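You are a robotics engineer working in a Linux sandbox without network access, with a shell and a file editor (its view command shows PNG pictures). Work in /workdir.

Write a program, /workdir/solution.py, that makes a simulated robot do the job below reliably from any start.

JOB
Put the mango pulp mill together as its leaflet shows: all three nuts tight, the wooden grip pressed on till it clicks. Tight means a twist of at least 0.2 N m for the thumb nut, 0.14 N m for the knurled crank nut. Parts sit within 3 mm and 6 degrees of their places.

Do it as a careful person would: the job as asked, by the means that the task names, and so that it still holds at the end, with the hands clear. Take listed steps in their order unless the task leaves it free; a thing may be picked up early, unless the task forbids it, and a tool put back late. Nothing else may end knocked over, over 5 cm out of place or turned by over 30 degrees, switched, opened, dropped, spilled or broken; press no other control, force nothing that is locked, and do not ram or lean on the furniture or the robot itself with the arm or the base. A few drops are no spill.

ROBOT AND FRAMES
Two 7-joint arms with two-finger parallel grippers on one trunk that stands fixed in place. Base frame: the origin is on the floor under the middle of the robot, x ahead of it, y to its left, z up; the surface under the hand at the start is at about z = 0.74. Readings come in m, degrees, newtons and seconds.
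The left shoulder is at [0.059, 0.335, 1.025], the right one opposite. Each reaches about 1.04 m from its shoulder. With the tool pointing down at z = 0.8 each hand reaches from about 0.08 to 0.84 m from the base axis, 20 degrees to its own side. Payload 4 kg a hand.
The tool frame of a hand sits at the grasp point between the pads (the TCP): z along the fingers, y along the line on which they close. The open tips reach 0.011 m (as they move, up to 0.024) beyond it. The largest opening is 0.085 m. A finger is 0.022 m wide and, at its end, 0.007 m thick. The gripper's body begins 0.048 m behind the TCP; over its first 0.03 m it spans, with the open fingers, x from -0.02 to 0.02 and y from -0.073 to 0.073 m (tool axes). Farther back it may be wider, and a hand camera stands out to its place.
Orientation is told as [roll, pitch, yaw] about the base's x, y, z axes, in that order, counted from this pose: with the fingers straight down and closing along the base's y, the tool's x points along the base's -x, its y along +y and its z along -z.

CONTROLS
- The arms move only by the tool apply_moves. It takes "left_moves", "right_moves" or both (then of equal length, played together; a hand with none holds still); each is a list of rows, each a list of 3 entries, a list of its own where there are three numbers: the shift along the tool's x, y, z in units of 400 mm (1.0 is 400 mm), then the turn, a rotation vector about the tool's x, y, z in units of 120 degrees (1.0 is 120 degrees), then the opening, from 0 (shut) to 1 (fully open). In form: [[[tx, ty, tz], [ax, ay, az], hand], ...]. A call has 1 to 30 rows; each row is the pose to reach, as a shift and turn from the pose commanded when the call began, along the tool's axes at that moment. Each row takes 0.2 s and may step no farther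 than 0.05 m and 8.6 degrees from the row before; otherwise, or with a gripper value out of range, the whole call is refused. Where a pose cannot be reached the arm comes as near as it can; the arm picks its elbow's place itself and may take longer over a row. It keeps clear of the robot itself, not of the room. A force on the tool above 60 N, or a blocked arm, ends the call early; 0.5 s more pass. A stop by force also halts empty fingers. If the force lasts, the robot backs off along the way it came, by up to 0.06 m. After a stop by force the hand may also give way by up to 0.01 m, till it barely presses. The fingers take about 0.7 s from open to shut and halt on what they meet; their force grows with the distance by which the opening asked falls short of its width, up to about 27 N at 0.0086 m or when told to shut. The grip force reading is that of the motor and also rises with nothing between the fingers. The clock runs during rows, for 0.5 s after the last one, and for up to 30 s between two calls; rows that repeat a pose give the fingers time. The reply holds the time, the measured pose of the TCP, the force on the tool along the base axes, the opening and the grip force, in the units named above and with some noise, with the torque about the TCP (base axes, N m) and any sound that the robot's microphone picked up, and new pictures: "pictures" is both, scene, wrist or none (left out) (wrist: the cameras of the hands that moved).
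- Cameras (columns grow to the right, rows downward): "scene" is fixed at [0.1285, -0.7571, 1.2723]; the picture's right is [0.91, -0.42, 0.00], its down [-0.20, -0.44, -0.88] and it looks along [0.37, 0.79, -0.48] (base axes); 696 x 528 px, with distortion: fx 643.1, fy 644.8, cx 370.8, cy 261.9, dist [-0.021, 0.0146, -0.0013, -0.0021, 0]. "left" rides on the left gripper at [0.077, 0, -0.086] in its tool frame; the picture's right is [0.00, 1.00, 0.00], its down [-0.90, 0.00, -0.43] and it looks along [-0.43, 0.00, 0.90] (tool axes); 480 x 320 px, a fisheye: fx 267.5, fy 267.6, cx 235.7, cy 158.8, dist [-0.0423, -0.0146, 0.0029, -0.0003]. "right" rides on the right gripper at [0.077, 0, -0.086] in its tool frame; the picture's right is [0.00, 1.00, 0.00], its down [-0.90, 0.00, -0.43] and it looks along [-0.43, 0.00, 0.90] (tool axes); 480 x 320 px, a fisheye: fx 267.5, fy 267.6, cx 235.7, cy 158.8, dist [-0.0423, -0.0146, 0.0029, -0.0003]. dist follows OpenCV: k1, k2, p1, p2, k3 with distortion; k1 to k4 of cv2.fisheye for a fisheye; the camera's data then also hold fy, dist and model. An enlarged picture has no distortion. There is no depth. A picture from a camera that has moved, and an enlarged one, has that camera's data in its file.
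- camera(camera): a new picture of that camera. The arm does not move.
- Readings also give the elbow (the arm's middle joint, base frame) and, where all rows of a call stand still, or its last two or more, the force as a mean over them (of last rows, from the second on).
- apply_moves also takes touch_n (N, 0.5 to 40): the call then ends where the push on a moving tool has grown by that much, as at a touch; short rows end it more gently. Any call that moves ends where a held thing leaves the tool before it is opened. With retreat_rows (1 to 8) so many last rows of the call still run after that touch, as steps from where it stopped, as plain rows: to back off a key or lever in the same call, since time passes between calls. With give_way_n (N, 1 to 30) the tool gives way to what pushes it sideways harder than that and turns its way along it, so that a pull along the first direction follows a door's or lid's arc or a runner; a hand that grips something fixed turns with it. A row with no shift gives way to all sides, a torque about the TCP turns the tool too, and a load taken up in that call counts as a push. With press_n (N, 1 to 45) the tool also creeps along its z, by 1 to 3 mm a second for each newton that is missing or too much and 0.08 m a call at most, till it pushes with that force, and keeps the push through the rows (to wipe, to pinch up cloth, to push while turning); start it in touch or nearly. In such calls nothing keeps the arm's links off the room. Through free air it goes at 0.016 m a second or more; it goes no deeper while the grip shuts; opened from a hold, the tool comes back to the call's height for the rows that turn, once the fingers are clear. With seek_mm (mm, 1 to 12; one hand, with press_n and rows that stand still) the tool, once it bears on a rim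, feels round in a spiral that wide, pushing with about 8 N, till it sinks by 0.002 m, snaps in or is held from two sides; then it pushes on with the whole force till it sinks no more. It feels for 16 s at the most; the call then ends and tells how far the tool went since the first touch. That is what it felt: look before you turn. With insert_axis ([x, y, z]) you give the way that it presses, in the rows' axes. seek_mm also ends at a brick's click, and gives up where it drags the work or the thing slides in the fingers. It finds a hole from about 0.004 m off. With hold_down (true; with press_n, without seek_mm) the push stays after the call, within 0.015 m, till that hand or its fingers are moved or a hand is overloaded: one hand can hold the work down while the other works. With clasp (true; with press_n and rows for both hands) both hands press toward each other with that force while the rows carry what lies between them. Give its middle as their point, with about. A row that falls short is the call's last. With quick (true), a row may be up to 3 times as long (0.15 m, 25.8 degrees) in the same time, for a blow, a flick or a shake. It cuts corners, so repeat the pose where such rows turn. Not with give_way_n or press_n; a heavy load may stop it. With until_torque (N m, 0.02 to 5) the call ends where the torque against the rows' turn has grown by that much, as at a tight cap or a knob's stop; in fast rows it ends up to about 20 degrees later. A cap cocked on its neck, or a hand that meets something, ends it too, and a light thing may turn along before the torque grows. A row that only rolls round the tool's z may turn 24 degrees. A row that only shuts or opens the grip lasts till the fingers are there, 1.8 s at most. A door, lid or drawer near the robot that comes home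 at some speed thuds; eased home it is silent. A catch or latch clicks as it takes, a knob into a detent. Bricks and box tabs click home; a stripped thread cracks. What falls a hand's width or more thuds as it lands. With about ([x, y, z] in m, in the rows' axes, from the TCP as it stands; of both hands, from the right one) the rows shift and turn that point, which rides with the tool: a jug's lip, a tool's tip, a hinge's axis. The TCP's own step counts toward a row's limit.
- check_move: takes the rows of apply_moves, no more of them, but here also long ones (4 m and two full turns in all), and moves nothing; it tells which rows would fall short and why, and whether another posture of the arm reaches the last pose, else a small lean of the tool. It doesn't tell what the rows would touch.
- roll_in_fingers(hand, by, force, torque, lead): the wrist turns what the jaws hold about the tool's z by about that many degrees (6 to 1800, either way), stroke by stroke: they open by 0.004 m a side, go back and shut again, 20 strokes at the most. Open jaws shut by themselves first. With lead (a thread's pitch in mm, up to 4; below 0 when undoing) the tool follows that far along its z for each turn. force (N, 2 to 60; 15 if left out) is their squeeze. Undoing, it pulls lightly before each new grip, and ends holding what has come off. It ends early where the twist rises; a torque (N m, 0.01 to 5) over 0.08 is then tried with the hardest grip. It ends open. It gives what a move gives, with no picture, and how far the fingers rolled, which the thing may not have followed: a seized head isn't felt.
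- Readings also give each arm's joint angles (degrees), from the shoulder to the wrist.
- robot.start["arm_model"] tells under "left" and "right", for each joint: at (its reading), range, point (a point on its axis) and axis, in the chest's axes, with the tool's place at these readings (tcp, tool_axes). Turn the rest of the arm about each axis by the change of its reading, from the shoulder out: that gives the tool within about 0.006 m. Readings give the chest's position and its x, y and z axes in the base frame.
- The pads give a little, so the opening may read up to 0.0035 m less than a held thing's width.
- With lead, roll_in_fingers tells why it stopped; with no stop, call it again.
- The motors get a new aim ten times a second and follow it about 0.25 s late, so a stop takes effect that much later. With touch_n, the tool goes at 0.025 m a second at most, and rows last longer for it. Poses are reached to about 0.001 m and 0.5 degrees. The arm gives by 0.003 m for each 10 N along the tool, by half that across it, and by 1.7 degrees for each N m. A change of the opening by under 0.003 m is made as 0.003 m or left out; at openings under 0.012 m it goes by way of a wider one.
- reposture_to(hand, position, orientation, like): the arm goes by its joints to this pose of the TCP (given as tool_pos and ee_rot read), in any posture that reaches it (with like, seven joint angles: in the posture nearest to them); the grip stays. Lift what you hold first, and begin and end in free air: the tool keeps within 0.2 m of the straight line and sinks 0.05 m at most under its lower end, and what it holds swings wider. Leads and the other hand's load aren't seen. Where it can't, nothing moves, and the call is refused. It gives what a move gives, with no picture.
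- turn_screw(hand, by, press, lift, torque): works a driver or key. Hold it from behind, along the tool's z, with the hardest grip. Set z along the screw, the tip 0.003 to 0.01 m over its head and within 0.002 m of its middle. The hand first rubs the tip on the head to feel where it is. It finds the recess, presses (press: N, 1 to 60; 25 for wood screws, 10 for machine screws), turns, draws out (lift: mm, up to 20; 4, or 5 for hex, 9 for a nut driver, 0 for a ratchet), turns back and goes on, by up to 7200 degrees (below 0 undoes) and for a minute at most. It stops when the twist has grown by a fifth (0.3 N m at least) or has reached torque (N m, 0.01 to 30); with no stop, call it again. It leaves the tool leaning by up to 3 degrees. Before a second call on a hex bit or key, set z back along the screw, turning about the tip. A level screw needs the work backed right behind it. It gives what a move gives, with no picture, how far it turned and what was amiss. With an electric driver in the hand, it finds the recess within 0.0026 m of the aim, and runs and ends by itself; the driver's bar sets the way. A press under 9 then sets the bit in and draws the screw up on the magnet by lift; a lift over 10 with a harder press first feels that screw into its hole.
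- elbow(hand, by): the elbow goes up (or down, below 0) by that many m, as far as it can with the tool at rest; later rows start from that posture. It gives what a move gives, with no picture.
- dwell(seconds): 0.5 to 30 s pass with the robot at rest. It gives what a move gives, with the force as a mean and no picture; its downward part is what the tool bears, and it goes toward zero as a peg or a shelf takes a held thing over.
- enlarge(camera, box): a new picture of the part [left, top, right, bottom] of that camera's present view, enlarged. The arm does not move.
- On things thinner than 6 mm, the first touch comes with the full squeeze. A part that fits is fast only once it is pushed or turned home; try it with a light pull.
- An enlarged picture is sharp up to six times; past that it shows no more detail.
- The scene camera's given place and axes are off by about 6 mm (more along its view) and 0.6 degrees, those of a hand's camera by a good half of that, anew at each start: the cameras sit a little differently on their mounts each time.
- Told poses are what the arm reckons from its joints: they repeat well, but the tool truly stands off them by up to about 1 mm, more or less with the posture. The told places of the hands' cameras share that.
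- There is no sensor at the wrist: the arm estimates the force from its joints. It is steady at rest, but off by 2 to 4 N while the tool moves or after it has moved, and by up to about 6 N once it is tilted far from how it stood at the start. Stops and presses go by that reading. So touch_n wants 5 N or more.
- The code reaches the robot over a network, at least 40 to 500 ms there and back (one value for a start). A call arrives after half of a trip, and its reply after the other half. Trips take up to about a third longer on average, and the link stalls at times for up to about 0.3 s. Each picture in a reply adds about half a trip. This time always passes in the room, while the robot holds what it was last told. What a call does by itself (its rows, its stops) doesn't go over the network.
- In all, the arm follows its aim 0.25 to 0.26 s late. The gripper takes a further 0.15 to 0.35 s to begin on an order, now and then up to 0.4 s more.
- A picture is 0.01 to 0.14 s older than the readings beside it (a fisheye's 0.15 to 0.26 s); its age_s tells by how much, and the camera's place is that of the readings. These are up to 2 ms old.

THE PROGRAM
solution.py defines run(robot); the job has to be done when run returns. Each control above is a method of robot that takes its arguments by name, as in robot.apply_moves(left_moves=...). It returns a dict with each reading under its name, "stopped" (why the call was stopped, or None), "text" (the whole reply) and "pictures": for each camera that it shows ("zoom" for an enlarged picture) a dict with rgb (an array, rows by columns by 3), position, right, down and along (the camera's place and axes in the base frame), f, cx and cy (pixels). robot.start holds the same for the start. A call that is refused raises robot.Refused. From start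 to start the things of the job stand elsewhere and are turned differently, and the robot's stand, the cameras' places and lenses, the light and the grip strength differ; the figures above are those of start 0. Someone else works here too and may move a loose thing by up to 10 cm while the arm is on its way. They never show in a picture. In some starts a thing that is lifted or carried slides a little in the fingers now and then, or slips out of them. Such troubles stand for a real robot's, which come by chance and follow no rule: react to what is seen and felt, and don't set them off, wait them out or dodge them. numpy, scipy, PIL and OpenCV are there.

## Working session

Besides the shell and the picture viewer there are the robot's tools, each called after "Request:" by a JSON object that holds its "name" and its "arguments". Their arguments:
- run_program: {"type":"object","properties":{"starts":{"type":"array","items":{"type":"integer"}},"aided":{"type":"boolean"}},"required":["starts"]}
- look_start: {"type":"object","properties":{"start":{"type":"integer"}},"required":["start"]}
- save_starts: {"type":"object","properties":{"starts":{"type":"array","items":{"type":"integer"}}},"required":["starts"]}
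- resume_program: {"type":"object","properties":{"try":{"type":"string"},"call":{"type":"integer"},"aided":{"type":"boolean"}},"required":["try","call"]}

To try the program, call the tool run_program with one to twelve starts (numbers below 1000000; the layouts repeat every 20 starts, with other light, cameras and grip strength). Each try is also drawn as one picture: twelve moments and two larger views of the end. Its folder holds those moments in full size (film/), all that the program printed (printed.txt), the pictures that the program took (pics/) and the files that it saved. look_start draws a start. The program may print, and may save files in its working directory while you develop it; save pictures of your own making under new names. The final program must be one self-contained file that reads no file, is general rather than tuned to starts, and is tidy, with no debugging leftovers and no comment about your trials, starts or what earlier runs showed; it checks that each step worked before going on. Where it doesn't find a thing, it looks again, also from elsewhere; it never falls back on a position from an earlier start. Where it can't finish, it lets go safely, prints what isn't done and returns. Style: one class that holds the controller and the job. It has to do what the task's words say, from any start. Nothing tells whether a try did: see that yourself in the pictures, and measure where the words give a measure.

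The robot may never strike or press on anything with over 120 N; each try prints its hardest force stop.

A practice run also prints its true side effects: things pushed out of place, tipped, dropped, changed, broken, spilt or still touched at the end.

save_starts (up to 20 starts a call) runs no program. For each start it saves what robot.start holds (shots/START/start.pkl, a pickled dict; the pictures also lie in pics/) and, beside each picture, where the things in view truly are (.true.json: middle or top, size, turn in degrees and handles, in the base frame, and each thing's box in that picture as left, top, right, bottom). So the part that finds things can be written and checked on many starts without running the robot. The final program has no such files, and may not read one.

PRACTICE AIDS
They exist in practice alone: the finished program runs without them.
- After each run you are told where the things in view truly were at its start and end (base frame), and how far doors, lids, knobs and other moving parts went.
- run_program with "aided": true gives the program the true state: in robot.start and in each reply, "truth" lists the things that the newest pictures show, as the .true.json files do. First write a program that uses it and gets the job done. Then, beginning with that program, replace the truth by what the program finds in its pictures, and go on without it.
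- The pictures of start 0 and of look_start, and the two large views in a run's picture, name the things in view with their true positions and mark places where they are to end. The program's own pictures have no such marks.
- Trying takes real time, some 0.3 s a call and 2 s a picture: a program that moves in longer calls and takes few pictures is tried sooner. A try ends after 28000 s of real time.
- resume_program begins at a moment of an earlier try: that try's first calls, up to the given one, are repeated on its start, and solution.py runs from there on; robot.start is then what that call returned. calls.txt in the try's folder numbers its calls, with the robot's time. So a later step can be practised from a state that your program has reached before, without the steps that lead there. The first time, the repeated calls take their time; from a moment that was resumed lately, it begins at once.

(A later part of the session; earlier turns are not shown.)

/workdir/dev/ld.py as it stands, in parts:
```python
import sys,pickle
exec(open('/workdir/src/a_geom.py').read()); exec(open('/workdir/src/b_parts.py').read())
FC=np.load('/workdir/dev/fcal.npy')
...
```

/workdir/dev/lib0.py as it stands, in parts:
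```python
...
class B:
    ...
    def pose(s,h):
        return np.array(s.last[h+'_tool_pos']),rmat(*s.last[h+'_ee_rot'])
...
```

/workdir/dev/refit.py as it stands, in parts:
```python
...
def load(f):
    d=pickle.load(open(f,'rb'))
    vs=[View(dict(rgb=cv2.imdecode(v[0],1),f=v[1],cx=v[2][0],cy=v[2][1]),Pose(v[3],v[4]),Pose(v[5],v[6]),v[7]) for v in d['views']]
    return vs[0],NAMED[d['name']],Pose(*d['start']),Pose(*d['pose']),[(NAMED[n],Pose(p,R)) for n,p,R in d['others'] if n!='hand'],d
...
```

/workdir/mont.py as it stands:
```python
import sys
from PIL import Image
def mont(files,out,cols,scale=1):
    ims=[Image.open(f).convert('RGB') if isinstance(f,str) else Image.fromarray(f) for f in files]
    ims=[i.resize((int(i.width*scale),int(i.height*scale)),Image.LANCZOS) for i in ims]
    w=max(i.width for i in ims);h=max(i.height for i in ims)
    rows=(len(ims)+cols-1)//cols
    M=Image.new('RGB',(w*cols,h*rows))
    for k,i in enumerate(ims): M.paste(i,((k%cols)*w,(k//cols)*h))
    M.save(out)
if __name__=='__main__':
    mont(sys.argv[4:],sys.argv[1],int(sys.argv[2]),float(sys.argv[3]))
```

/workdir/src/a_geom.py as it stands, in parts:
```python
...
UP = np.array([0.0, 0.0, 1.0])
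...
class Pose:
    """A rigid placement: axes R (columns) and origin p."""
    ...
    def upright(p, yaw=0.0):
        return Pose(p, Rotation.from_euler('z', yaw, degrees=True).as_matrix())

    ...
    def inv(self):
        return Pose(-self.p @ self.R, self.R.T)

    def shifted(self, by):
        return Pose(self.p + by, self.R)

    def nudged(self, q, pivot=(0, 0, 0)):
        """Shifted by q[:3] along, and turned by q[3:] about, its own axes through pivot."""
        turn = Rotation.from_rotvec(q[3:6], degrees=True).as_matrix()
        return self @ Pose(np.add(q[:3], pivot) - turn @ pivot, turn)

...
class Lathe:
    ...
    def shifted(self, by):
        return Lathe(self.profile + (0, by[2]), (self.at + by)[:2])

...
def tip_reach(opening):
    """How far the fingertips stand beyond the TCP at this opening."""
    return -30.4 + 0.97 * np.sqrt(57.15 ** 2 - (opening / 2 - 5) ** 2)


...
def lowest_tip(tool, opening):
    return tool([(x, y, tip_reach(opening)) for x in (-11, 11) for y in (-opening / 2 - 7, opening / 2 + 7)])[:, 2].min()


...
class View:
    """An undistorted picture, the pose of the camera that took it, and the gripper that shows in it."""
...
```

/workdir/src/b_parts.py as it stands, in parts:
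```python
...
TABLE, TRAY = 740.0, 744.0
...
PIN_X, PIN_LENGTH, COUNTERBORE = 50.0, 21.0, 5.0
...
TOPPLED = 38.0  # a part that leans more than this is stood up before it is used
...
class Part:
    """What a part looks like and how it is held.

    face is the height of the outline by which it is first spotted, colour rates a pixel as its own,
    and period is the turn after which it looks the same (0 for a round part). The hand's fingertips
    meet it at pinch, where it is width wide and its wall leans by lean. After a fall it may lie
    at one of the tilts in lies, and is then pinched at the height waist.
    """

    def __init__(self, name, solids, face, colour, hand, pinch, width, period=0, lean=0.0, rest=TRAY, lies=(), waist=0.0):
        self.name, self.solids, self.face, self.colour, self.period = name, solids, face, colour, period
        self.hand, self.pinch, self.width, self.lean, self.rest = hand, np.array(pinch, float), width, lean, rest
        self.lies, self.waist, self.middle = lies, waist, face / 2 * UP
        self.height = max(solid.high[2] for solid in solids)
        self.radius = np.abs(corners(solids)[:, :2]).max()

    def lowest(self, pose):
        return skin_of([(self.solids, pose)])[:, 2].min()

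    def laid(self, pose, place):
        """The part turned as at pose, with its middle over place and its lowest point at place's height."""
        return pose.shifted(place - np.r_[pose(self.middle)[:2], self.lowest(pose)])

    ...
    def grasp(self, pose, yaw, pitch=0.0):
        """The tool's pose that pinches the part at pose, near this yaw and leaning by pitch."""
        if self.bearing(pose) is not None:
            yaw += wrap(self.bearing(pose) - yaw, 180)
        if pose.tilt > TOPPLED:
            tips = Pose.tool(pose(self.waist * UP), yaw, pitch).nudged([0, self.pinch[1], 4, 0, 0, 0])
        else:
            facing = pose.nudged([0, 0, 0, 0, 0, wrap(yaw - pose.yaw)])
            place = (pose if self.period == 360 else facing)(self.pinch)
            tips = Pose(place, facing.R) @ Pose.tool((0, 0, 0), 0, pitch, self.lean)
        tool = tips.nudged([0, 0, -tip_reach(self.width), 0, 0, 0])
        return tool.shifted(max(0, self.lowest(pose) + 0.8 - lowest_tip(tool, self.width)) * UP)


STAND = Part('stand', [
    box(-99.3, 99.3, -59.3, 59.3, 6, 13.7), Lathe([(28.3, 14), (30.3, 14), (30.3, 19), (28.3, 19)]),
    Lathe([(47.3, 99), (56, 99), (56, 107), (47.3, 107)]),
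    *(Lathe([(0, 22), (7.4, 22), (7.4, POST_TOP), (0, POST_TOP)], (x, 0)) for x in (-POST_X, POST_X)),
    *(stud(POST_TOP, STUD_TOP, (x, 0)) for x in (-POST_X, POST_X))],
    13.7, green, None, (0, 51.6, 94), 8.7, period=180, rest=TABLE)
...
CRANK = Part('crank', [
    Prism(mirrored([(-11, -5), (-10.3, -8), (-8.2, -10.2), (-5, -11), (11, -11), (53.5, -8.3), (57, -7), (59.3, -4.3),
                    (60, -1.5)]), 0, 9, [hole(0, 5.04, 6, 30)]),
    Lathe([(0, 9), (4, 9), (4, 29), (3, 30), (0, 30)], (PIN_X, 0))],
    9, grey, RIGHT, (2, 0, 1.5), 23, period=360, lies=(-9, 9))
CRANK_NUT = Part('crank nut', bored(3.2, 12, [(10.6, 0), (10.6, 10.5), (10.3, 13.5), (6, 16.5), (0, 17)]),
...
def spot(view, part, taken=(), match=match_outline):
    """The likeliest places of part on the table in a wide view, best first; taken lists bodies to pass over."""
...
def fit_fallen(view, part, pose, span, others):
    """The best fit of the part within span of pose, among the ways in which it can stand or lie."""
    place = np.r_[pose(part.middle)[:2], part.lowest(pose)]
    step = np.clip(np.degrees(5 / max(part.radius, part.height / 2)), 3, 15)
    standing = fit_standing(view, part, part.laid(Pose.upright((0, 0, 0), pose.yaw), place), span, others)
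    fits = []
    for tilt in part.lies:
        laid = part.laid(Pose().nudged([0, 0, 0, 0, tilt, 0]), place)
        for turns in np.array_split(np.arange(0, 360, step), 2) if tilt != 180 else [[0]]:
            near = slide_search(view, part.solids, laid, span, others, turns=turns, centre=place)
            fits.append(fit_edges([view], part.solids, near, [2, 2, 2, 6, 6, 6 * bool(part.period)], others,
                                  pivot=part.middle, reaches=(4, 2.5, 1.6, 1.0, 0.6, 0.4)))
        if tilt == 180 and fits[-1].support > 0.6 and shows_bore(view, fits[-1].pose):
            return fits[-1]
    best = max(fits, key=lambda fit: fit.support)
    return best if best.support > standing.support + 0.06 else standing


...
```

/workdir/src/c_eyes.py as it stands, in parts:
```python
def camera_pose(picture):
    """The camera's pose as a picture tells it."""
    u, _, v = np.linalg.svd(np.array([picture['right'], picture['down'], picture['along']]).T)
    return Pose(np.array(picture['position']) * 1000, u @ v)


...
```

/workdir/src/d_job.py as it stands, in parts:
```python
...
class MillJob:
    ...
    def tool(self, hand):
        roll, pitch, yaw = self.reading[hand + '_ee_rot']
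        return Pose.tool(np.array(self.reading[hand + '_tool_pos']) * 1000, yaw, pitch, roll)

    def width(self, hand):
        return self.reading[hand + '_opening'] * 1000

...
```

```bash
cd /workdir; sed -n 195,235p runs/031_start64/calls.txt | tr '\n' ';'; echo; ls runs/031_start64/pics | grep png | tr '\n' ' '; ls runs/031_start64/film runs/031_start66/film; ls runs/031_start66/pics | grep png | tr '\n' ' '; cat build.sh; cat dev/w2.py; cat dev/dbg.py
```

```text
195 527.7 s apply_moves;196 529.3 s apply_moves;197 530.9 s apply_moves;198 533.0 s apply_moves;199 536.0 s apply_moves;200 536.0 s enlarge;201 538.8 s enlarge;202 539.1 s enlarge;203 540.6 s apply_moves;204 541.8 s apply_moves;205 543.0 s apply_moves;206 545.9 s apply_moves;207 547.3 s apply_moves;208 611.7 s roll_in_fingers;209 671.2 s roll_in_fingers;210 672.4 s apply_moves;211 724.1 s roll_in_fingers;212 779.2 s roll_in_fingers;213 791.2 s roll_in_fingers;214 793.0 s apply_moves;215 793.1 s enlarge;216 796.3 s apply_moves;217 798.3 s apply_moves;218 800.2 s apply_moves;219 802.6 s apply_moves;220 802.7 s enlarge;221 805.5 s apply_moves;222 807.6 s apply_moves;223 809.2 s apply_moves;224 810.6 s apply_moves;225 812.0 s dwell;226 813.4 s apply_moves;227 817.2 s apply_moves;228 817.3 s enlarge;229 821.8 s enlarge;230 835.4 s enlarge;231 855.5 s enlarge;232 856.5 s enlarge;233 857.5 s enlarge;234 874.0 s enlarge;235 897.8 s apply_moves;
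000_left.png 000_right.png 000_scene.png 007_zoom.png 010_zoom.png 013_zoom.png 014_zoom.png 015_zoom.png 019_zoom.png 020_zoom.png 021_zoom.png 022_zoom.png 023_zoom.png 028_zoom.png 037_zoom.png 038_zoom.png 045_zoom.png 054_zoom.png 064_zoom.png 065_zoom.png 073_zoom.png 079_zoom.png 089_zoom.png 090_zoom.png 098_zoom.png 102_zoom.png 112_zoom.png 113_zoom.png 121_zoom.png 129_zoom.png 130_zoom.png 131_zoom.png 132_zoom.png 133_zoom.png 134_zoom.png 136_zoom.png 137_zoom.png 140_zoom.png 144_zoom.png 145_zoom.png 146_zoom.png 147_zoom.png 148_zoom.png 149_zoom.png 151_zoom.png 152_zoom.png 155_zoom.png 162_zoom.png 163_zoom.png 164_zoom.png 175_zoom.png 179_zoom.png 186_zoom.png 187_zoom.png 195_zoom.png 199_zoom.png 205_zoom.png 206_zoom.png 207_zoom.png 229_zoom.png 233_zoom.png 239_zoom.png 240_zoom.png 241_zoom.png 259_zoom.png 264_zoom.png 272_zoom.png 273_zoom.png 275_zoom.png 276_zoom.png 277_zoom.png 278_zoom.png 279_zoom.png 282_zoom.png 284_zoom.png 285_zoom.png 286_zoom.png 288_zoom.png 289_zoom.png 290_zoom.png 292_zoom.png 293_zoom.png 296_zoom.png 297_zoom.png 298_zoom.png 299_zoom.png 300_zoom.png 301_zoom.png 303_zoom.png 305_zoom.png 306_zoom.png 307_zoom.png 310_zoom.png 311_zoom.png 312_zoom.png 313_zoom.png 314_zoom.png 317_zoom.png 318_zoom.png 319_zoom.png 320_zoom.png 321_zoom.png 323_zoom.png 324_zoom.png 325_zoom.png runs/031_start64/film:
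00_0s.png
01_39s.png
02_76s.png
03_101s.png
04_147s.png
05_204s.png
06_284s.png
07_546s.png
08_874s.png
09_1049s.png
10_1256s.png
11_1430s.png

runs/031_start66/film:
00_0s.png
01_24s.png
02_42s.png
03_68s.png
04_92s.png
05_109s.png
06_139s.png
07_167s.png
08_208s.png
09_263s.png
10_315s.png
11_411s.png
000_left.png 000_right.png 000_scene.png 002_zoom.png 006_zoom.png 008_zoom.png 009_zoom.png 011_zoom.png 015_zoom.png 016_zoom.png 017_zoom.png 018_zoom.png 020_zoom.png 024_zoom.png 033_zoom.png 034_zoom.png 042_zoom.png 050_zoom.png 061_zoom.png 062_zoom.png 070_zoom.png 077_zoom.png 088_zoom.png 089_zoom.png 090_zoom.png 096_zoom.png 104_zoom.png 105_zoom.png 113_zoom.png 118_zoom.png 127_zoom.png 128_zoom.png 136_zoom.png 143_zoom.png 144_zoom.png 145_zoom.png 146_zoom.png 147_zoom.png 148_zoom.png 150_zoom.png 151_zoom.png 152_zoom.png 153_zoom.png 156_zoom.png 163_zoom.png 164_zoom.png 165_zoom.png 176_zoom.png 180_zoom.png 189_zoom.png 190_zoom.png 191_zoom.png 192_zoom.png 194_zoom.png 195_zoom.png 197_zoom.png 198_zoom.png 201_zoom.png 203_zoom.png 204_zoom.png 207_zoom.png 209_zoom.png 211_zoom.png 213_zoom.png 217_zoom.png #!/bin/bash
# usage: build.sh dev/x.py [state.pkl]
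cd /workdir
cat src/[a-z]_*.py dev/dbg.py > solution.py
if [ -n "$2" ]; then echo "STATE='$(base64 -w0 $2)'" >> solution.py; else echo "STATE=None" >> solution.py; fi
cat $1 >> solution.py
python3 -m py_compile solution.py
def run(robot):
    j=load_state(robot,STATE); _N[0]=281
    j.mounted.append((CRANK_NUT,seat_at(CRANK_TOP))); j.held={h:None for h in SIDE}
    j.note_crank(83.7); j.opening[LEFT]=11
    j.centre_crank()
    j.set_opening(LEFT,0); j.shift_crank(12); log('REL ---- again')
    j.centre_crank()
    j.set_opening(LEFT,0); j.shift_crank(6); log('REL ---- again')
    j.centre_crank()


# ======== development only ========
import pickle, time, traceback
_LOG=open('log.txt','w'); _N=[0,0]; _JOB=[None]
def log(*a):
    _LOG.write(' '.join(str(np.round(x,2).tolist()) if isinstance(x,(np.ndarray,float)) else str(x) for x in a)+'\n'); _LOG.flush()
def ps(P):
    e=Rotation.from_matrix(P.R if P.R[2,2]>0.2 else P.R@FINGERS_DOWN).as_euler('xyz',degrees=True)
    return '(%.1f %.1f %.1f | %.1f %.1f %.1f)'%(*P.p,*e)
_call=MillJob.call
def _c(self,control,**k):
    _JOB[0]=self; _N[0]+=1; r=_call(self,control,**k)
    if r.get('truth'): self.truth=r['truth']
    if control in('enlarge','camera') or 'left_tool_pos' not in r: return r
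    for h in ([k['hand']] if 'hand' in k else [h for h in SIDE if h+'_moves' in k] or [RIGHT]):
        extra=[l for l in r['text'].split('\n') if not l.startswith(('clock','left_','right_','chest')) and 'joints allow a turn' not in l]
        extra=[l.replace('the force on the tool changed by as much as was asked; the commanded pose now lies on the row\'s line, as far along as the tool got','TOUCH') for l in extra]
        o={a:b for a,b in k.items() if a not in('left_moves','right_moves','pictures','hand')}
        if 'heard' in r['text']: extra.append('KEY '+repr(r.get('heard')))
        log(f"  #{_N[0]} t{r['clock']:.0f} {h[0]} {control[:5]}",o or '',ps(self.tool(h)),'F',r[h+'_contact_force'],'Mz',r[h+'_moment'][2],'w %.1f'%self.width(h),'j67 %.0f %.0f'%tuple(r[h+'_joint angles'][5:]),'el %.0f %.0f %.0f'%tuple(1000*np.array(r[h+'_elbow'])),*extra)
    return r
MillJob.call=_c
_fit=fit_edges
def overlay(v,solids,pose,others):
    im=(255*(v.rgb/255)**.8).astype(np.uint8).copy(); rows=visible_edges(solids,pose,v.camera.p,[v.gripper,*others])
    for u in v.project(pose(rows[:,:3])): cv2.circle(im,tuple(int(round(a*16)) for a in np.clip(u,-999,999)),10,(255,0,255),-1,cv2.LINE_AA,4)
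    return im
def _nm(solids): return next((p.name for p in [STAND]+PARTS if p.solids is solids),'stud' if solids is STUD_END else 'stand' if solids[0] is STAND.solids[0] else 'hand')
def fit_edges(views,solids,pose,spread,others=(),**k):
    r=_fit(views,solids,pose,spread,others,**k); _N[1]+=1; name=_nm(solids); v=views[-1]
    log(f'  FIT{_N[1]} {name}',ps(r.pose),'d',r.pose.p-(k.get('prior') or pose).p,'sup %.2f n %d'%(r.support,r.count))
    im=overlay(v,solids,r.pose,others); cv2.putText(im,f'{_N[1]} {name} {r.support:.2f}',(4,16),0,.55,(255,255,0),1,cv2.LINE_AA)
    cv2.imwrite(f'fit{_N[1]:03d}.jpg',im[:,:,::-1],[1,85])
    pickle.dump(dict(views=[(cv2.imencode('.jpg',v.rgb.astype(np.uint8),[1,97])[1],v.f,v.centre,v.camera.p,v.camera.R,v.tool.p,v.tool.R,v.width)],name=name,pose=(r.pose.p,r.pose.R),start=(pose.p,pose.R),
        others=[(_nm(s),q.p,q.R) for s,q in others],spread=spread,truth=getattr(_JOB[0],'truth',None)),open(f'fit{_N[1]:03d}.pkl','wb'))
    return r
_spot=spot
def spot(v,part,*a,**k):
    r=_spot(v,part,*a,**k); log('  SPOT',part.name,*['(%.0f %.0f %.0f)'%(*p.p[:2],p.yaw) for p in r])
    if not hasattr(v,'saved'):
        v.saved=1; cv2.imwrite(f'wide{_N[0]:04d}.jpg',v.rgb.astype(np.uint8)[:,:,::-1],[1,97]); pickle.dump((v.f,v.centre,v.camera.p,v.camera.R,v.tool.p,v.tool.R,v.width,getattr(_JOB[0],'truth',None)),open(f'wide{_N[0]:04d}.pkl','wb'))
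    return r
_vi=View.__init__
def _v(self,picture,camera,tool,opening): _vi(self,picture,camera,tool,opening); self.width=opening
View.__init__=_v
def shot(job,name,cam='scene',X=None,size=200):
    if X is None: p=job.call('camera',camera=cam)['pictures'][cam]
    else:
        c=job.scene; v=camera_pose(c).inv()(X); u=v[:2]/v[2]*c['f']+[c['cx'],c['cy']]; w=size/2/v[2]*c['f']; H,W=c['rgb'].shape[:2]
        p=job.call('enlarge',camera='scene',box=[int(np.clip(u[0]-w*1.3,0,W-60)),int(np.clip(u[1]-w,0,H-50)),int(np.clip(u[0]+w*1.3,60,W)),int(np.clip(u[1]+w,50,H))])['pictures']['zoom']
    cv2.imwrite(name+'.jpg',p['rgb'][:,:,::-1])
def truth(job,*names):
    for t in getattr(job,'truth',None) or []:
        if not names or any(n in t['name'] for n in names): log('  TRUE',t['name'],t['centre'],'yaw',t['yaw'],'tilt',t['tilt'],t['foot_top_z'])
def save_state(job,tag):
    d={k:v for k,v in job.__dict__.items() if k not in('robot','reading','truth')}
    class P(pickle.Pickler):
        def persistent_id(self,o):
            if isinstance(o,Part): return ('part',o.name)
            if isinstance(o,Pose): return ('pose',o.p.tolist(),o.R.tolist())
            if isinstance(o,np.ndarray) and o.ndim==3: return ('img',o.shape)
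    with open(f'state_{_N[0]:04d}_{tag}.pkl','wb') as f: P(f,2).dump((_N,d))
    log('STATE',_N[0],tag)
def load_state(robot,blob):
    import io,base64
    parts={p.name:p for p in [STAND]+PARTS}
    class U(pickle.Unpickler):
        def persistent_load(self,t):
            return parts[t[1]] if t[0]=='part' else Pose(t[1],t[2]) if t[0]=='pose' else np.zeros(t[1],np.uint8)
    n,d=U(io.BytesIO(base64.b64decode(blob))).load(); _N[:]=n
    j=MillJob.__new__(MillJob); j.__dict__.update(d); j.robot=robot; j.reading=robot.start; _JOB[0]=j
    return j
_init=MillJob.__init__
def _i(self,robot):
    _init(self,robot); self.scene=robot.start['pictures']['scene']; _JOB[0]=self
MillJob.__init__=_i
def _wrap(name,after=None):
    f=getattr(MillJob,name)
    def g(self,*a,**k):
        log(name.upper(),*[getattr(x,'name',x) for x in a if isinstance(x,(Part,str))])
        try: r=f(self,*a,**k)
        except Exception as e:
            if not hasattr(e,'told'):
                e.told=1; log('!!!',name,type(e).__name__,e)
                if not isinstance(e,Failed): log(traceback.format_exc())
                self.robot.dwell(seconds=1); _N[0]+=1; shot(self,f's_{_N[0]:04d}_trouble'); truth(self)
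            raise
        if after: after(self,r,*a)
        return r
    setattr(MillJob,name,g)
def _held(j,r,hand,*a):
    p,h=j.held[hand]; log('  HELD',r,p.name,ps(h),'world',ps(j.tool(hand)@h)); truth(j,p.name.replace('crank nut','knurled'))
def _lower(j,r,hand,goal,slack): log('  END',r,j.tool(hand).p-goal.p)
def _step(j,r,*a):
    shot(j,f's_{_N[0]:04d}',X=j.stand([0,0,130]),size=300)
    if j.mounted: log('SEAT',j.mounted[-1][0].name,ps(j.mounted[-1][1]),'stand',ps(j.stand),'lett',float(j.lettering)); truth(j,'stand',j.mounted[-1][0].name.replace('crank nut','knurled'),*(['paddle','crank'] if len(j.mounted)>8 else []))
    save_state(j,str(len(j.mounted)))
for _n in ('take','survey','find_stand','leave','screw','clear_hands','set_down','righting'): _wrap(_n)
_wrap('centre_crank',lambda j,r:rel(j,'centred')); _wrap('shift_crank',lambda j,r,*a:rel(j,'shifted')); _wrap('see_lag',lambda j,r:rel(j,'lag seen %.1f heading %.1f'%(j.lag,j.placed(CRANK).yaw))); _wrap('swing_crank',lambda j,r,*a:rel(j,'swung'))
_wrap('choose_grasp',lambda j,r,part,pose,sh:log('  GRASP',ps(pose),'tilt %.0f'%pose.tilt,r,'room %.1f'%j.room(part.hand,part.grasp(pose,*r),part.width+20,j.obstacles(part))))
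_wrap('see_held',_held); _wrap('lower',_lower); _wrap('attempt',_step)
for _n in ('find_bearings','pinch_crank_nut','set_up_stand','mount_cup','mount_hopper','mount_sieve','mount_paddle','mount_sleeve','mount_bridge','mount_thumb_nut','mount_crank','mount_crank_nut','mount_grip','set_crank_along_bridge'): _wrap(_n)
def rel(j,tag):
    shot(j,f's_{_N[0]:04d}_rel',X=j.stand([0,0,170]),size=200); T={t['name']:t for t in getattr(j,'truth',None) or []}
    y=lambda n:T[n]['yaw'] if n in T else np.nan
    log('REL',tag,'stand',y('pulp mill stand'),'crank',y('mill crank'),'paddle',y('mill paddle'),'nut',y('knurled crank nut'),'sieve',y('sieve disc'),'crank-paddle',wrap(y('mill crank')-y('mill paddle'),60),'nut-paddle',wrap(y('knurled crank nut')-y('mill paddle')))

def keep(j,v,tag):
    cv2.imwrite(f'k_{tag}.jpg',v.rgb.astype(np.uint8)[:,:,::-1],[1,97]); pickle.dump((v.f,v.centre,v.camera.p,v.camera.R,v.tool.p,v.tool.R,v.width,getattr(j,'truth',None)),open(f'k_{tag}.pkl','wb'))
```

```bash
cd /workdir; P=runs/031_start64/pics; python3 mont.py v/a.png 3 0.9 $P/264_zoom.png $P/272_zoom.png $P/273_zoom.png $P/275_zoom.png $P/276_zoom.png $P/277_zoom.png $P/278_zoom.png $P/279_zoom.png $P/282_zoom.png; P=runs/031_start66/pics; python3 mont.py v/b.png 3 0.9 $P/180_zoom.png $P/189_zoom.png $P/197_zoom.png $P/201_zoom.png $P/203_zoom.png $P/207_zoom.png $P/209_zoom.png $P/211_zoom.png $P/217_zoom.png; cat $P/189_zoom.json
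```

```text
{"position": [0.3625, -0.2654, 1.1642], "right": [0.2539, 0.9672, -0.0001], "down": [0.909, -0.2386, 0.3417], "along": [0.3305, -0.0868, -0.9398], "f": 319.4, "cx": 240.2, "cy": 255.2, "age_s": 0.23}
```

View /workdir/v/a.png

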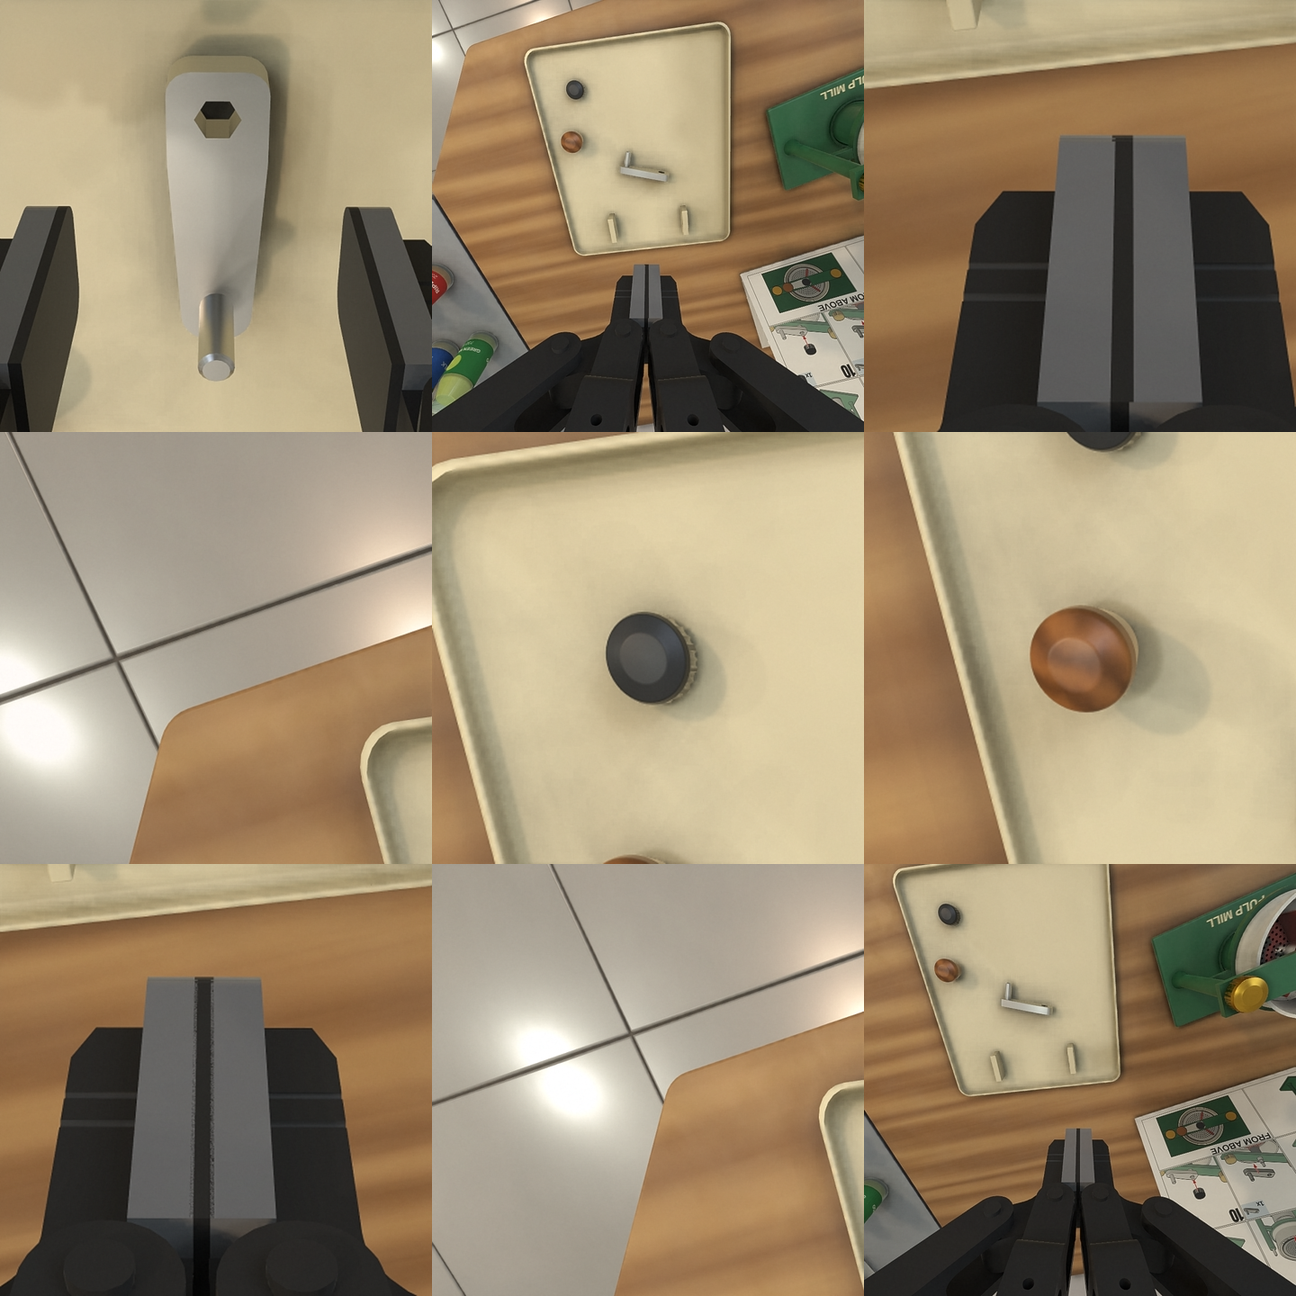

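View /workdir/v/b.png

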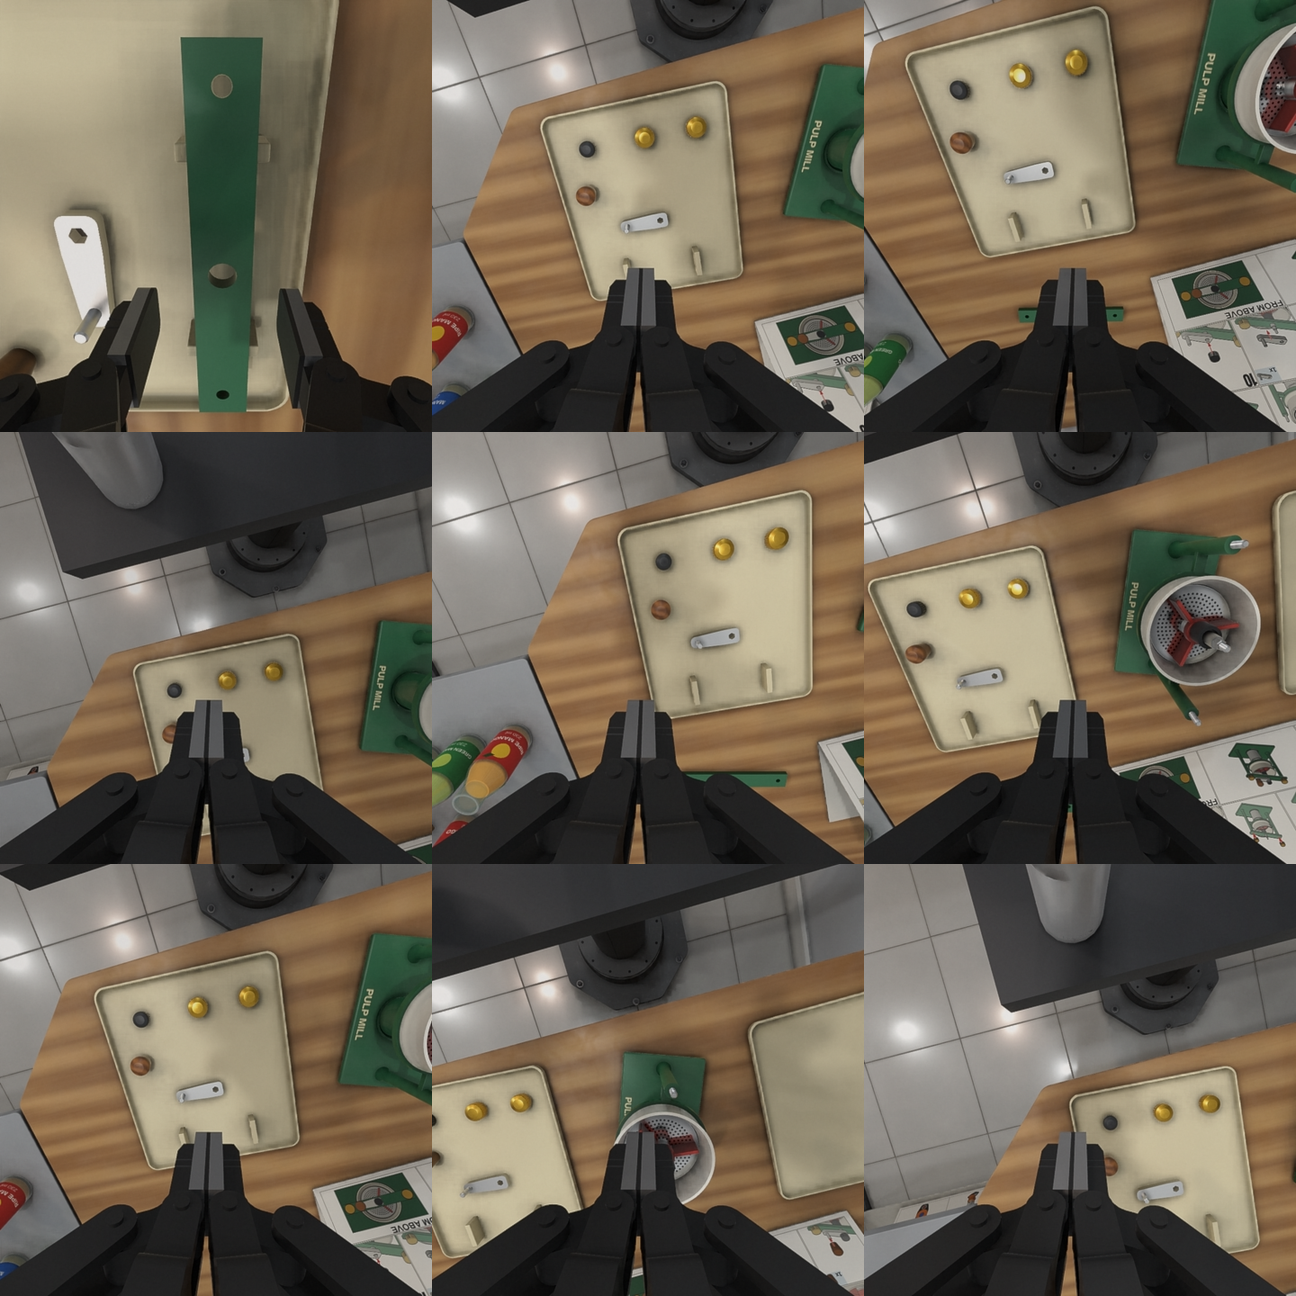

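```bash
cd /workdir; cat > dev/pv.py <<'E'
import sys,json,glob,time,types,numpy as np,cv2
sys.path.insert(0,'/workdir')
src=''.join(open(f).read() for f in sorted(glob.glob('/workdir/src/[a-z]_*.py')))
S=types.ModuleType('S'); exec(compile(src,'S','exec'),S.__dict__); globals().update({k:v for k,v in S.__dict__.items() if not k.startswith('__')})
def pic(path):
    d=json.load(open(path+'.json')); d['rgb']=cv2.imread(path+'.png')[:,:,::-1]; return d
def pview(run,n,width=0):
    r=pic(f'/workdir/runs/{run}/pics/{n:03d}_zoom'); cam=camera_pose(r)
    R=np.array([[0,1,0],[-0.902,0,-0.431],[-0.431,0,0.902]]).T
    u,_,v=np.linalg.svd(R); mount=Pose([77,0,-86],u@v)
    return View(r,cam,cam@mount.inv(),width)
E
cat > /tmp/t1.py <<'E'
exec(open('/workdir/dev/pv.py').read())
import os
for run in ('031_start64','031_start66'):
    for f in sorted(glob.glob(f'/workdir/runs/{run}/pics/*_zoom.json')):
        d=json.load(open(f)); n=int(os.path.basename(f)[:3])
        if d['f']<340 and n>180 and d['position'][2]>1.1: 
            v=pview(run,n); print(run,n,d['f'],v.tool.p.round(),round(v.tool.yaw),round(180-v.tool.tilt))
st=Pose.upright((509,-82,740),-82)
for n in (272,282):
    v=pview('031_start64',n)
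    for m in (match_outline,match_blot):
        print(n,m.__name__,[p.p[:2].round().tolist() for p in spot(v,CRANK,[(STAND.solids,st)],m)])
E
python3 /tmp/t1.py; ls shots | head -30 | tr '\n' ' '
```

```text
031_start64 272 319.4 [ 479. -356. 1071.] -15 0
031_start64 282 319.4 [ 539. -300. 1070.] -15 0
031_start64 284 319.4 [ 390. -357. 1072.] -15 12
031_start64 296 319.4 [ 479. -461. 1071.] -15 0
031_start64 305 319.4 [ 480. -200. 1072.] -15 0
031_start64 310 319.4 [ 479. -336. 1071.] -15 0
031_start64 317 319.4 [ 382.  -80. 1070.] -15 13
031_start66 189 319.4 [ 429. -283. 1071.] -15 6
031_start66 197 319.4 [ 489. -228. 1071.] -15 0
031_start66 201 319.4 [ 339. -284. 1071.] -15 18
031_start66 203 319.4 [ 429. -388. 1072.] -15 6
031_start66 207 319.4 [ 430. -128. 1072.] -15 6
031_start66 209 319.4 [ 429. -263. 1071.] -15 6
031_start66 211 319.4 [ 379.   -8. 1072.] -15 13
031_start66 213 319.4 [ 540.  -47. 1072.] -15 0
031_start66 217 319.4 [ 321. -388. 1071.] -15 20
272 match_outline [[760.0, -418.0], [708.0, -436.0], [824.0, -144.0], [666.0, -400.0]]
272 match_blot [[736.0, -236.0], [676.0, -412.0], [740.0, -164.0], [828.0, -120.0]]
282 match_outline [[804.0, -394.0], [762.0, -76.0], [812.0, -152.0], [772.0, -352.0]]
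282 match_blot [[738.0, -236.0], [734.0, -356.0], [832.0, -216.0], [376.0, -432.0]]
0 1 10 11 12 13 14 15 16 17 18 19 2 3 4 5 6 7 8 9 
```

```bash
cd /workdir; python3 mont.py v/a.png 5 0.38 $(for i in $(seq 0 19); do ls shots/$i/pics/*scene*.png | head -1; done); python3 - <<'E'
import json,glob
for i in range(20):
    T={}
    for f in glob.glob(f'/workdir/shots/{i}/pics/*.true.json'):
        d=json.load(open(f)); d=d if isinstance(d,list) else d.get('things',d)
        for t in d: T[t['name']]=t
    s=T['pulp mill stand']['centre']; L=T.get('pulp mill leaflet')
    print(i,s,L and ([round(a-b,3) for a,b in zip(L['centre'],s)],L['yaw'],L.get('size')),[ (n,t['centre']) for n,t in T.items() if 'mill' not in n and n not in('thumb nut','pulp cup','sieve disc','shaft sleeve','knurled crank nut','crank grip')][:3])
E
```

```text
0 [0.506, -0.012, 0.832] ([0.285, -0.039, 0.041], -83.0, [0.42, 0.193, 0.265]) []
1 [0.408, 0.047, 0.832] ([0.26, 0.056, 0.041], -88.0, [0.42, 0.193, 0.265]) []
2 [0.575, 0.016, 0.832] ([0.272, -0.053, 0.041], -82.0, [0.42, 0.193, 0.265]) []
3 [0.598, -0.035, 0.832] ([0.249, -0.031, 0.041], -79.0, [0.42, 0.193, 0.265]) []
4 [0.509, -0.082, 0.832] ([0.281, 0.047, 0.041], -84.0, [0.42, 0.193, 0.265]) []
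5 [0.43, -0.043, 0.832] ([0.362, 0.055, 0.041], -96.0, [0.42, 0.193, 0.265]) []
6 [0.459, -0.007, 0.832] None []
7 [0.716, -0.039, 0.832] None []
8 [0.42, 0.068, 0.832] ([0.389, -0.004, 0.041], -96.0, [0.42, 0.193, 0.265]) []
9 [0.55, 0.01, 0.832] None []
10 [0.37, -0.042, 0.832] ([0.32, 0.049, 0.041], -97.0, [0.42, 0.193, 0.265]) []
11 [0.364, 0.004, 0.832] ([0.392, 0.008, 0.041], -96.0, [0.42, 0.193, 0.265]) []
12 [0.454, -0.016, 0.832] ([0.296, 0.011, 0.041], -77.0, [0.42, 0.193, 0.265]) []
13 [0.428, -0.081, 0.832] ([0.266, 0.077, 0.041], -87.0, [0.42, 0.193, 0.265]) []
14 [0.421, -0.023, 0.832] None []
15 [0.463, -0.056, 0.832] ([0.294, 0.004, 0.041], -104.0, [0.42, 0.193, 0.265]) []
16 [0.474, -0.04, 0.832] ([0.306, -0.078, 0.041], -93.0, [0.42, 0.193, 0.265]) [('ripe mango bottle', [0.585, -0.71, 0.814])]
17 [0.506, -0.039, 0.832] ([0.256, -0.019, 0.041], -91.0, [0.42, 0.193, 0.265]) [('ripe mango bottle', [0.585, -0.71, 0.814])]
18 [0.383, 0.025, 0.832] ([0.336, -0.025, 0.041], -90.0, [0.42, 0.193, 0.265]) []
19 [0.35, 0.024, 0.832] ([0.355, -0.03, 0.041], -94.0, [0.42, 0.193, 0.265]) []
```

View /workdir/v/a.png

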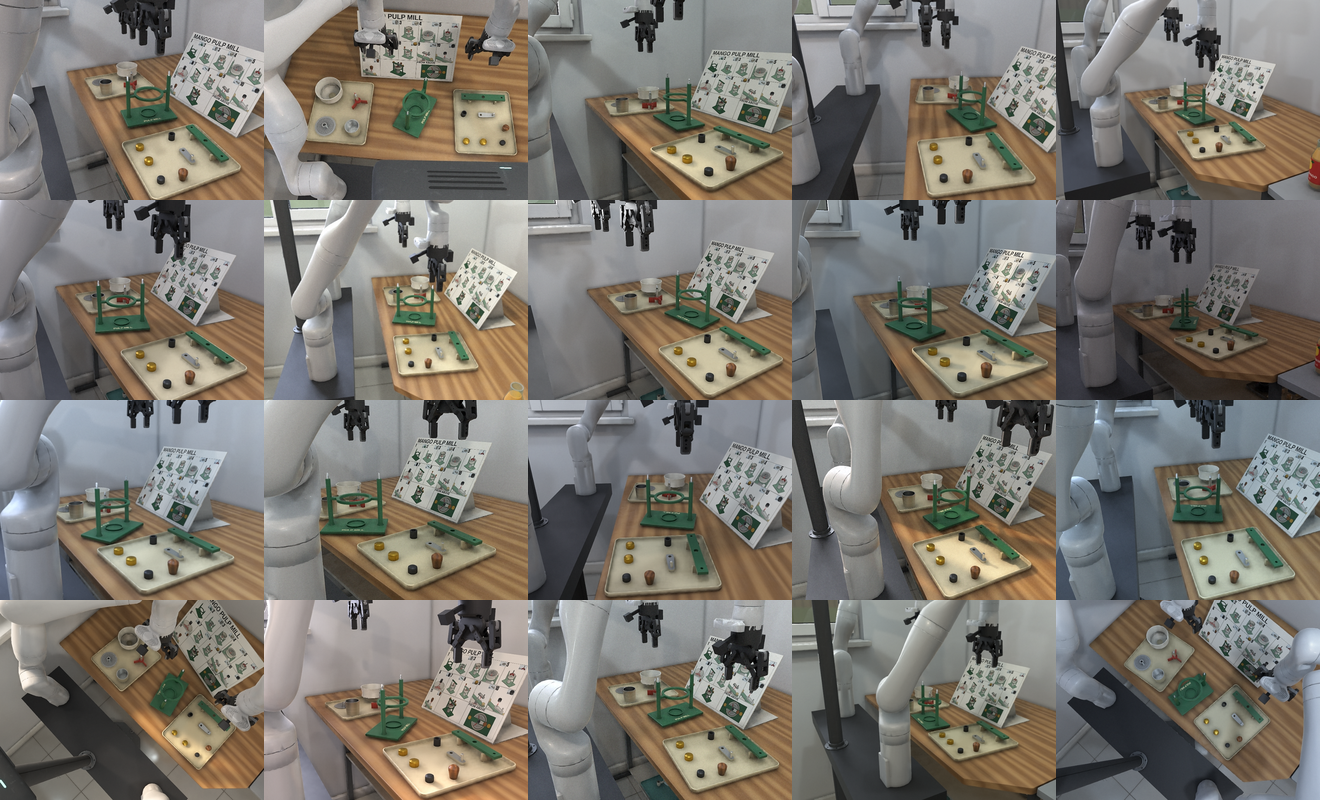

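```bash
cd /workdir; python3 - <<'E'
import re
p='src/b_parts.py'
s=open(p).read()
def rep(old,new):
    global s
    assert s.count(old)==1,(s.count(old),old)
    s=s.replace(old,new)
rep('''    meet it at pinch, where it is width wide and its wall leans by lean. After a fall it may lie
    at one of the tilts in lies, and is then pinched at the height waist.
    """

    def __init__(self, name, solids, face, colour, hand, pinch, width, period=0, lean=0.0, rest=TRAY, lies=(), waist=0.0):
''','''    meet it at pinch, where it is width wide and its wall leans by lean. After a fall it may lie
    tipped about its y by one of lies, or about its x by one of rolls; it is then pinched at the
    height waist, or by its pin, which is given as a place and a width.
    """

    def __init__(self, name, solids, face, colour, hand, pinch, width, period=0, lean=0.0, rest=TRAY,
                 lies=(), rolls=(), waist=0.0, pin=None):
''')
rep('''        self.lies, self.waist, self.middle = lies, waist, face / 2 * UP
''','''        self.falls = [(0, tilt, 0) for tilt in lies] + [(tilt, 0, 0) for tilt in rolls]
        self.waist, self.girth = pin or (waist * UP, width)
        self.middle = face / 2 * UP
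''')
rep('''    def laid(self''','''    def across(self, pose):
        """How wide the part is where it is pinched at this pose."""
        return self.girth if pose.tilt > TOPPLED else self.width

    def laid(self''')
rep("pose(self.waist * UP), yaw","pose(self.waist), yaw")
rep('''        tool = tips.nudged([0, 0, -tip_reach(self.width), 0, 0, 0])
        return tool.shifted(max(0, self.lowest(pose) + 0.8 - lowest_tip(tool, self.width)) * UP)''',
'''        tool = tips.nudged([0, 0, -tip_reach(self.across(pose)), 0, 0, 0])
        return tool.shifted(max(0, self.lowest(pose) + 0.8 - lowest_tip(tool, self.across(pose))) * UP)''')
rep("period=360, lies=(-9, 9))","period=360, lies=(-9, 9), rolls=(-90, 90), pin=((PIN_X, 0, 23), 8))")
rep('''    for tilt in part.lies:
        laid = part.laid(Pose().nudged([0, 0, 0, 0, tilt, 0]), place)
        for turns in np.array_split(np.arange(0, 360, step), 2) if tilt != 180 else [[0]]:''','''    for fall in part.falls:
        laid = part.laid(Pose().nudged([0, 0, 0, *fall]), place)
        for turns in np.array_split(np.arange(0, 360, step), 2) if 180 not in fall else [[0]]:''')
rep("if tilt == 180 and","if 180 in fall and")
open(p,'w').write(s)
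E
cat > /tmp/t2.py <<'E'
exec(open('/workdir/dev/pv.py').read())
# r/b of tray, wood, floor, leaflet over starts
import os
ims=[]
for run in sorted(glob.glob('/workdir/runs/031_*'))+sorted(glob.glob('/workdir/runs/028_*')):
    for f in sorted(glob.glob(run+'/pics/*_zoom.json')):
        d=json.load(open(f)); n=int(os.path.basename(f)[:3])
        if d['f']<340 and d['position'][2]>1.1 and d['position'][1]<-0.12 and n>30:
            im=cv2.imread(f[:-4]+'png').astype(np.float32); im=cv2.GaussianBlur(im,(0,0),2); b,g,r=np.moveaxis(im,2,0)
            q=r/(b+2); vis=cv2.applyColorMap(np.clip((q-0.9)/1.0*255,0,255).astype(np.uint8),cv2.COLORMAP_JET)
            ims.append(cv2.resize(np.hstack([im.astype(np.uint8),vis]),None,fx=.36,fy=.36,interpolation=cv2.INTER_AREA)); break
while len(ims)%4: ims.append(ims[0]*0)
cv2.imwrite('/workdir/v/a.png',np.vstack([np.hstack(ims[i:i+4]) for i in range(0,len(ims),4)]))
E
python3 /tmp/t2.py
```

```text
(no output)
```

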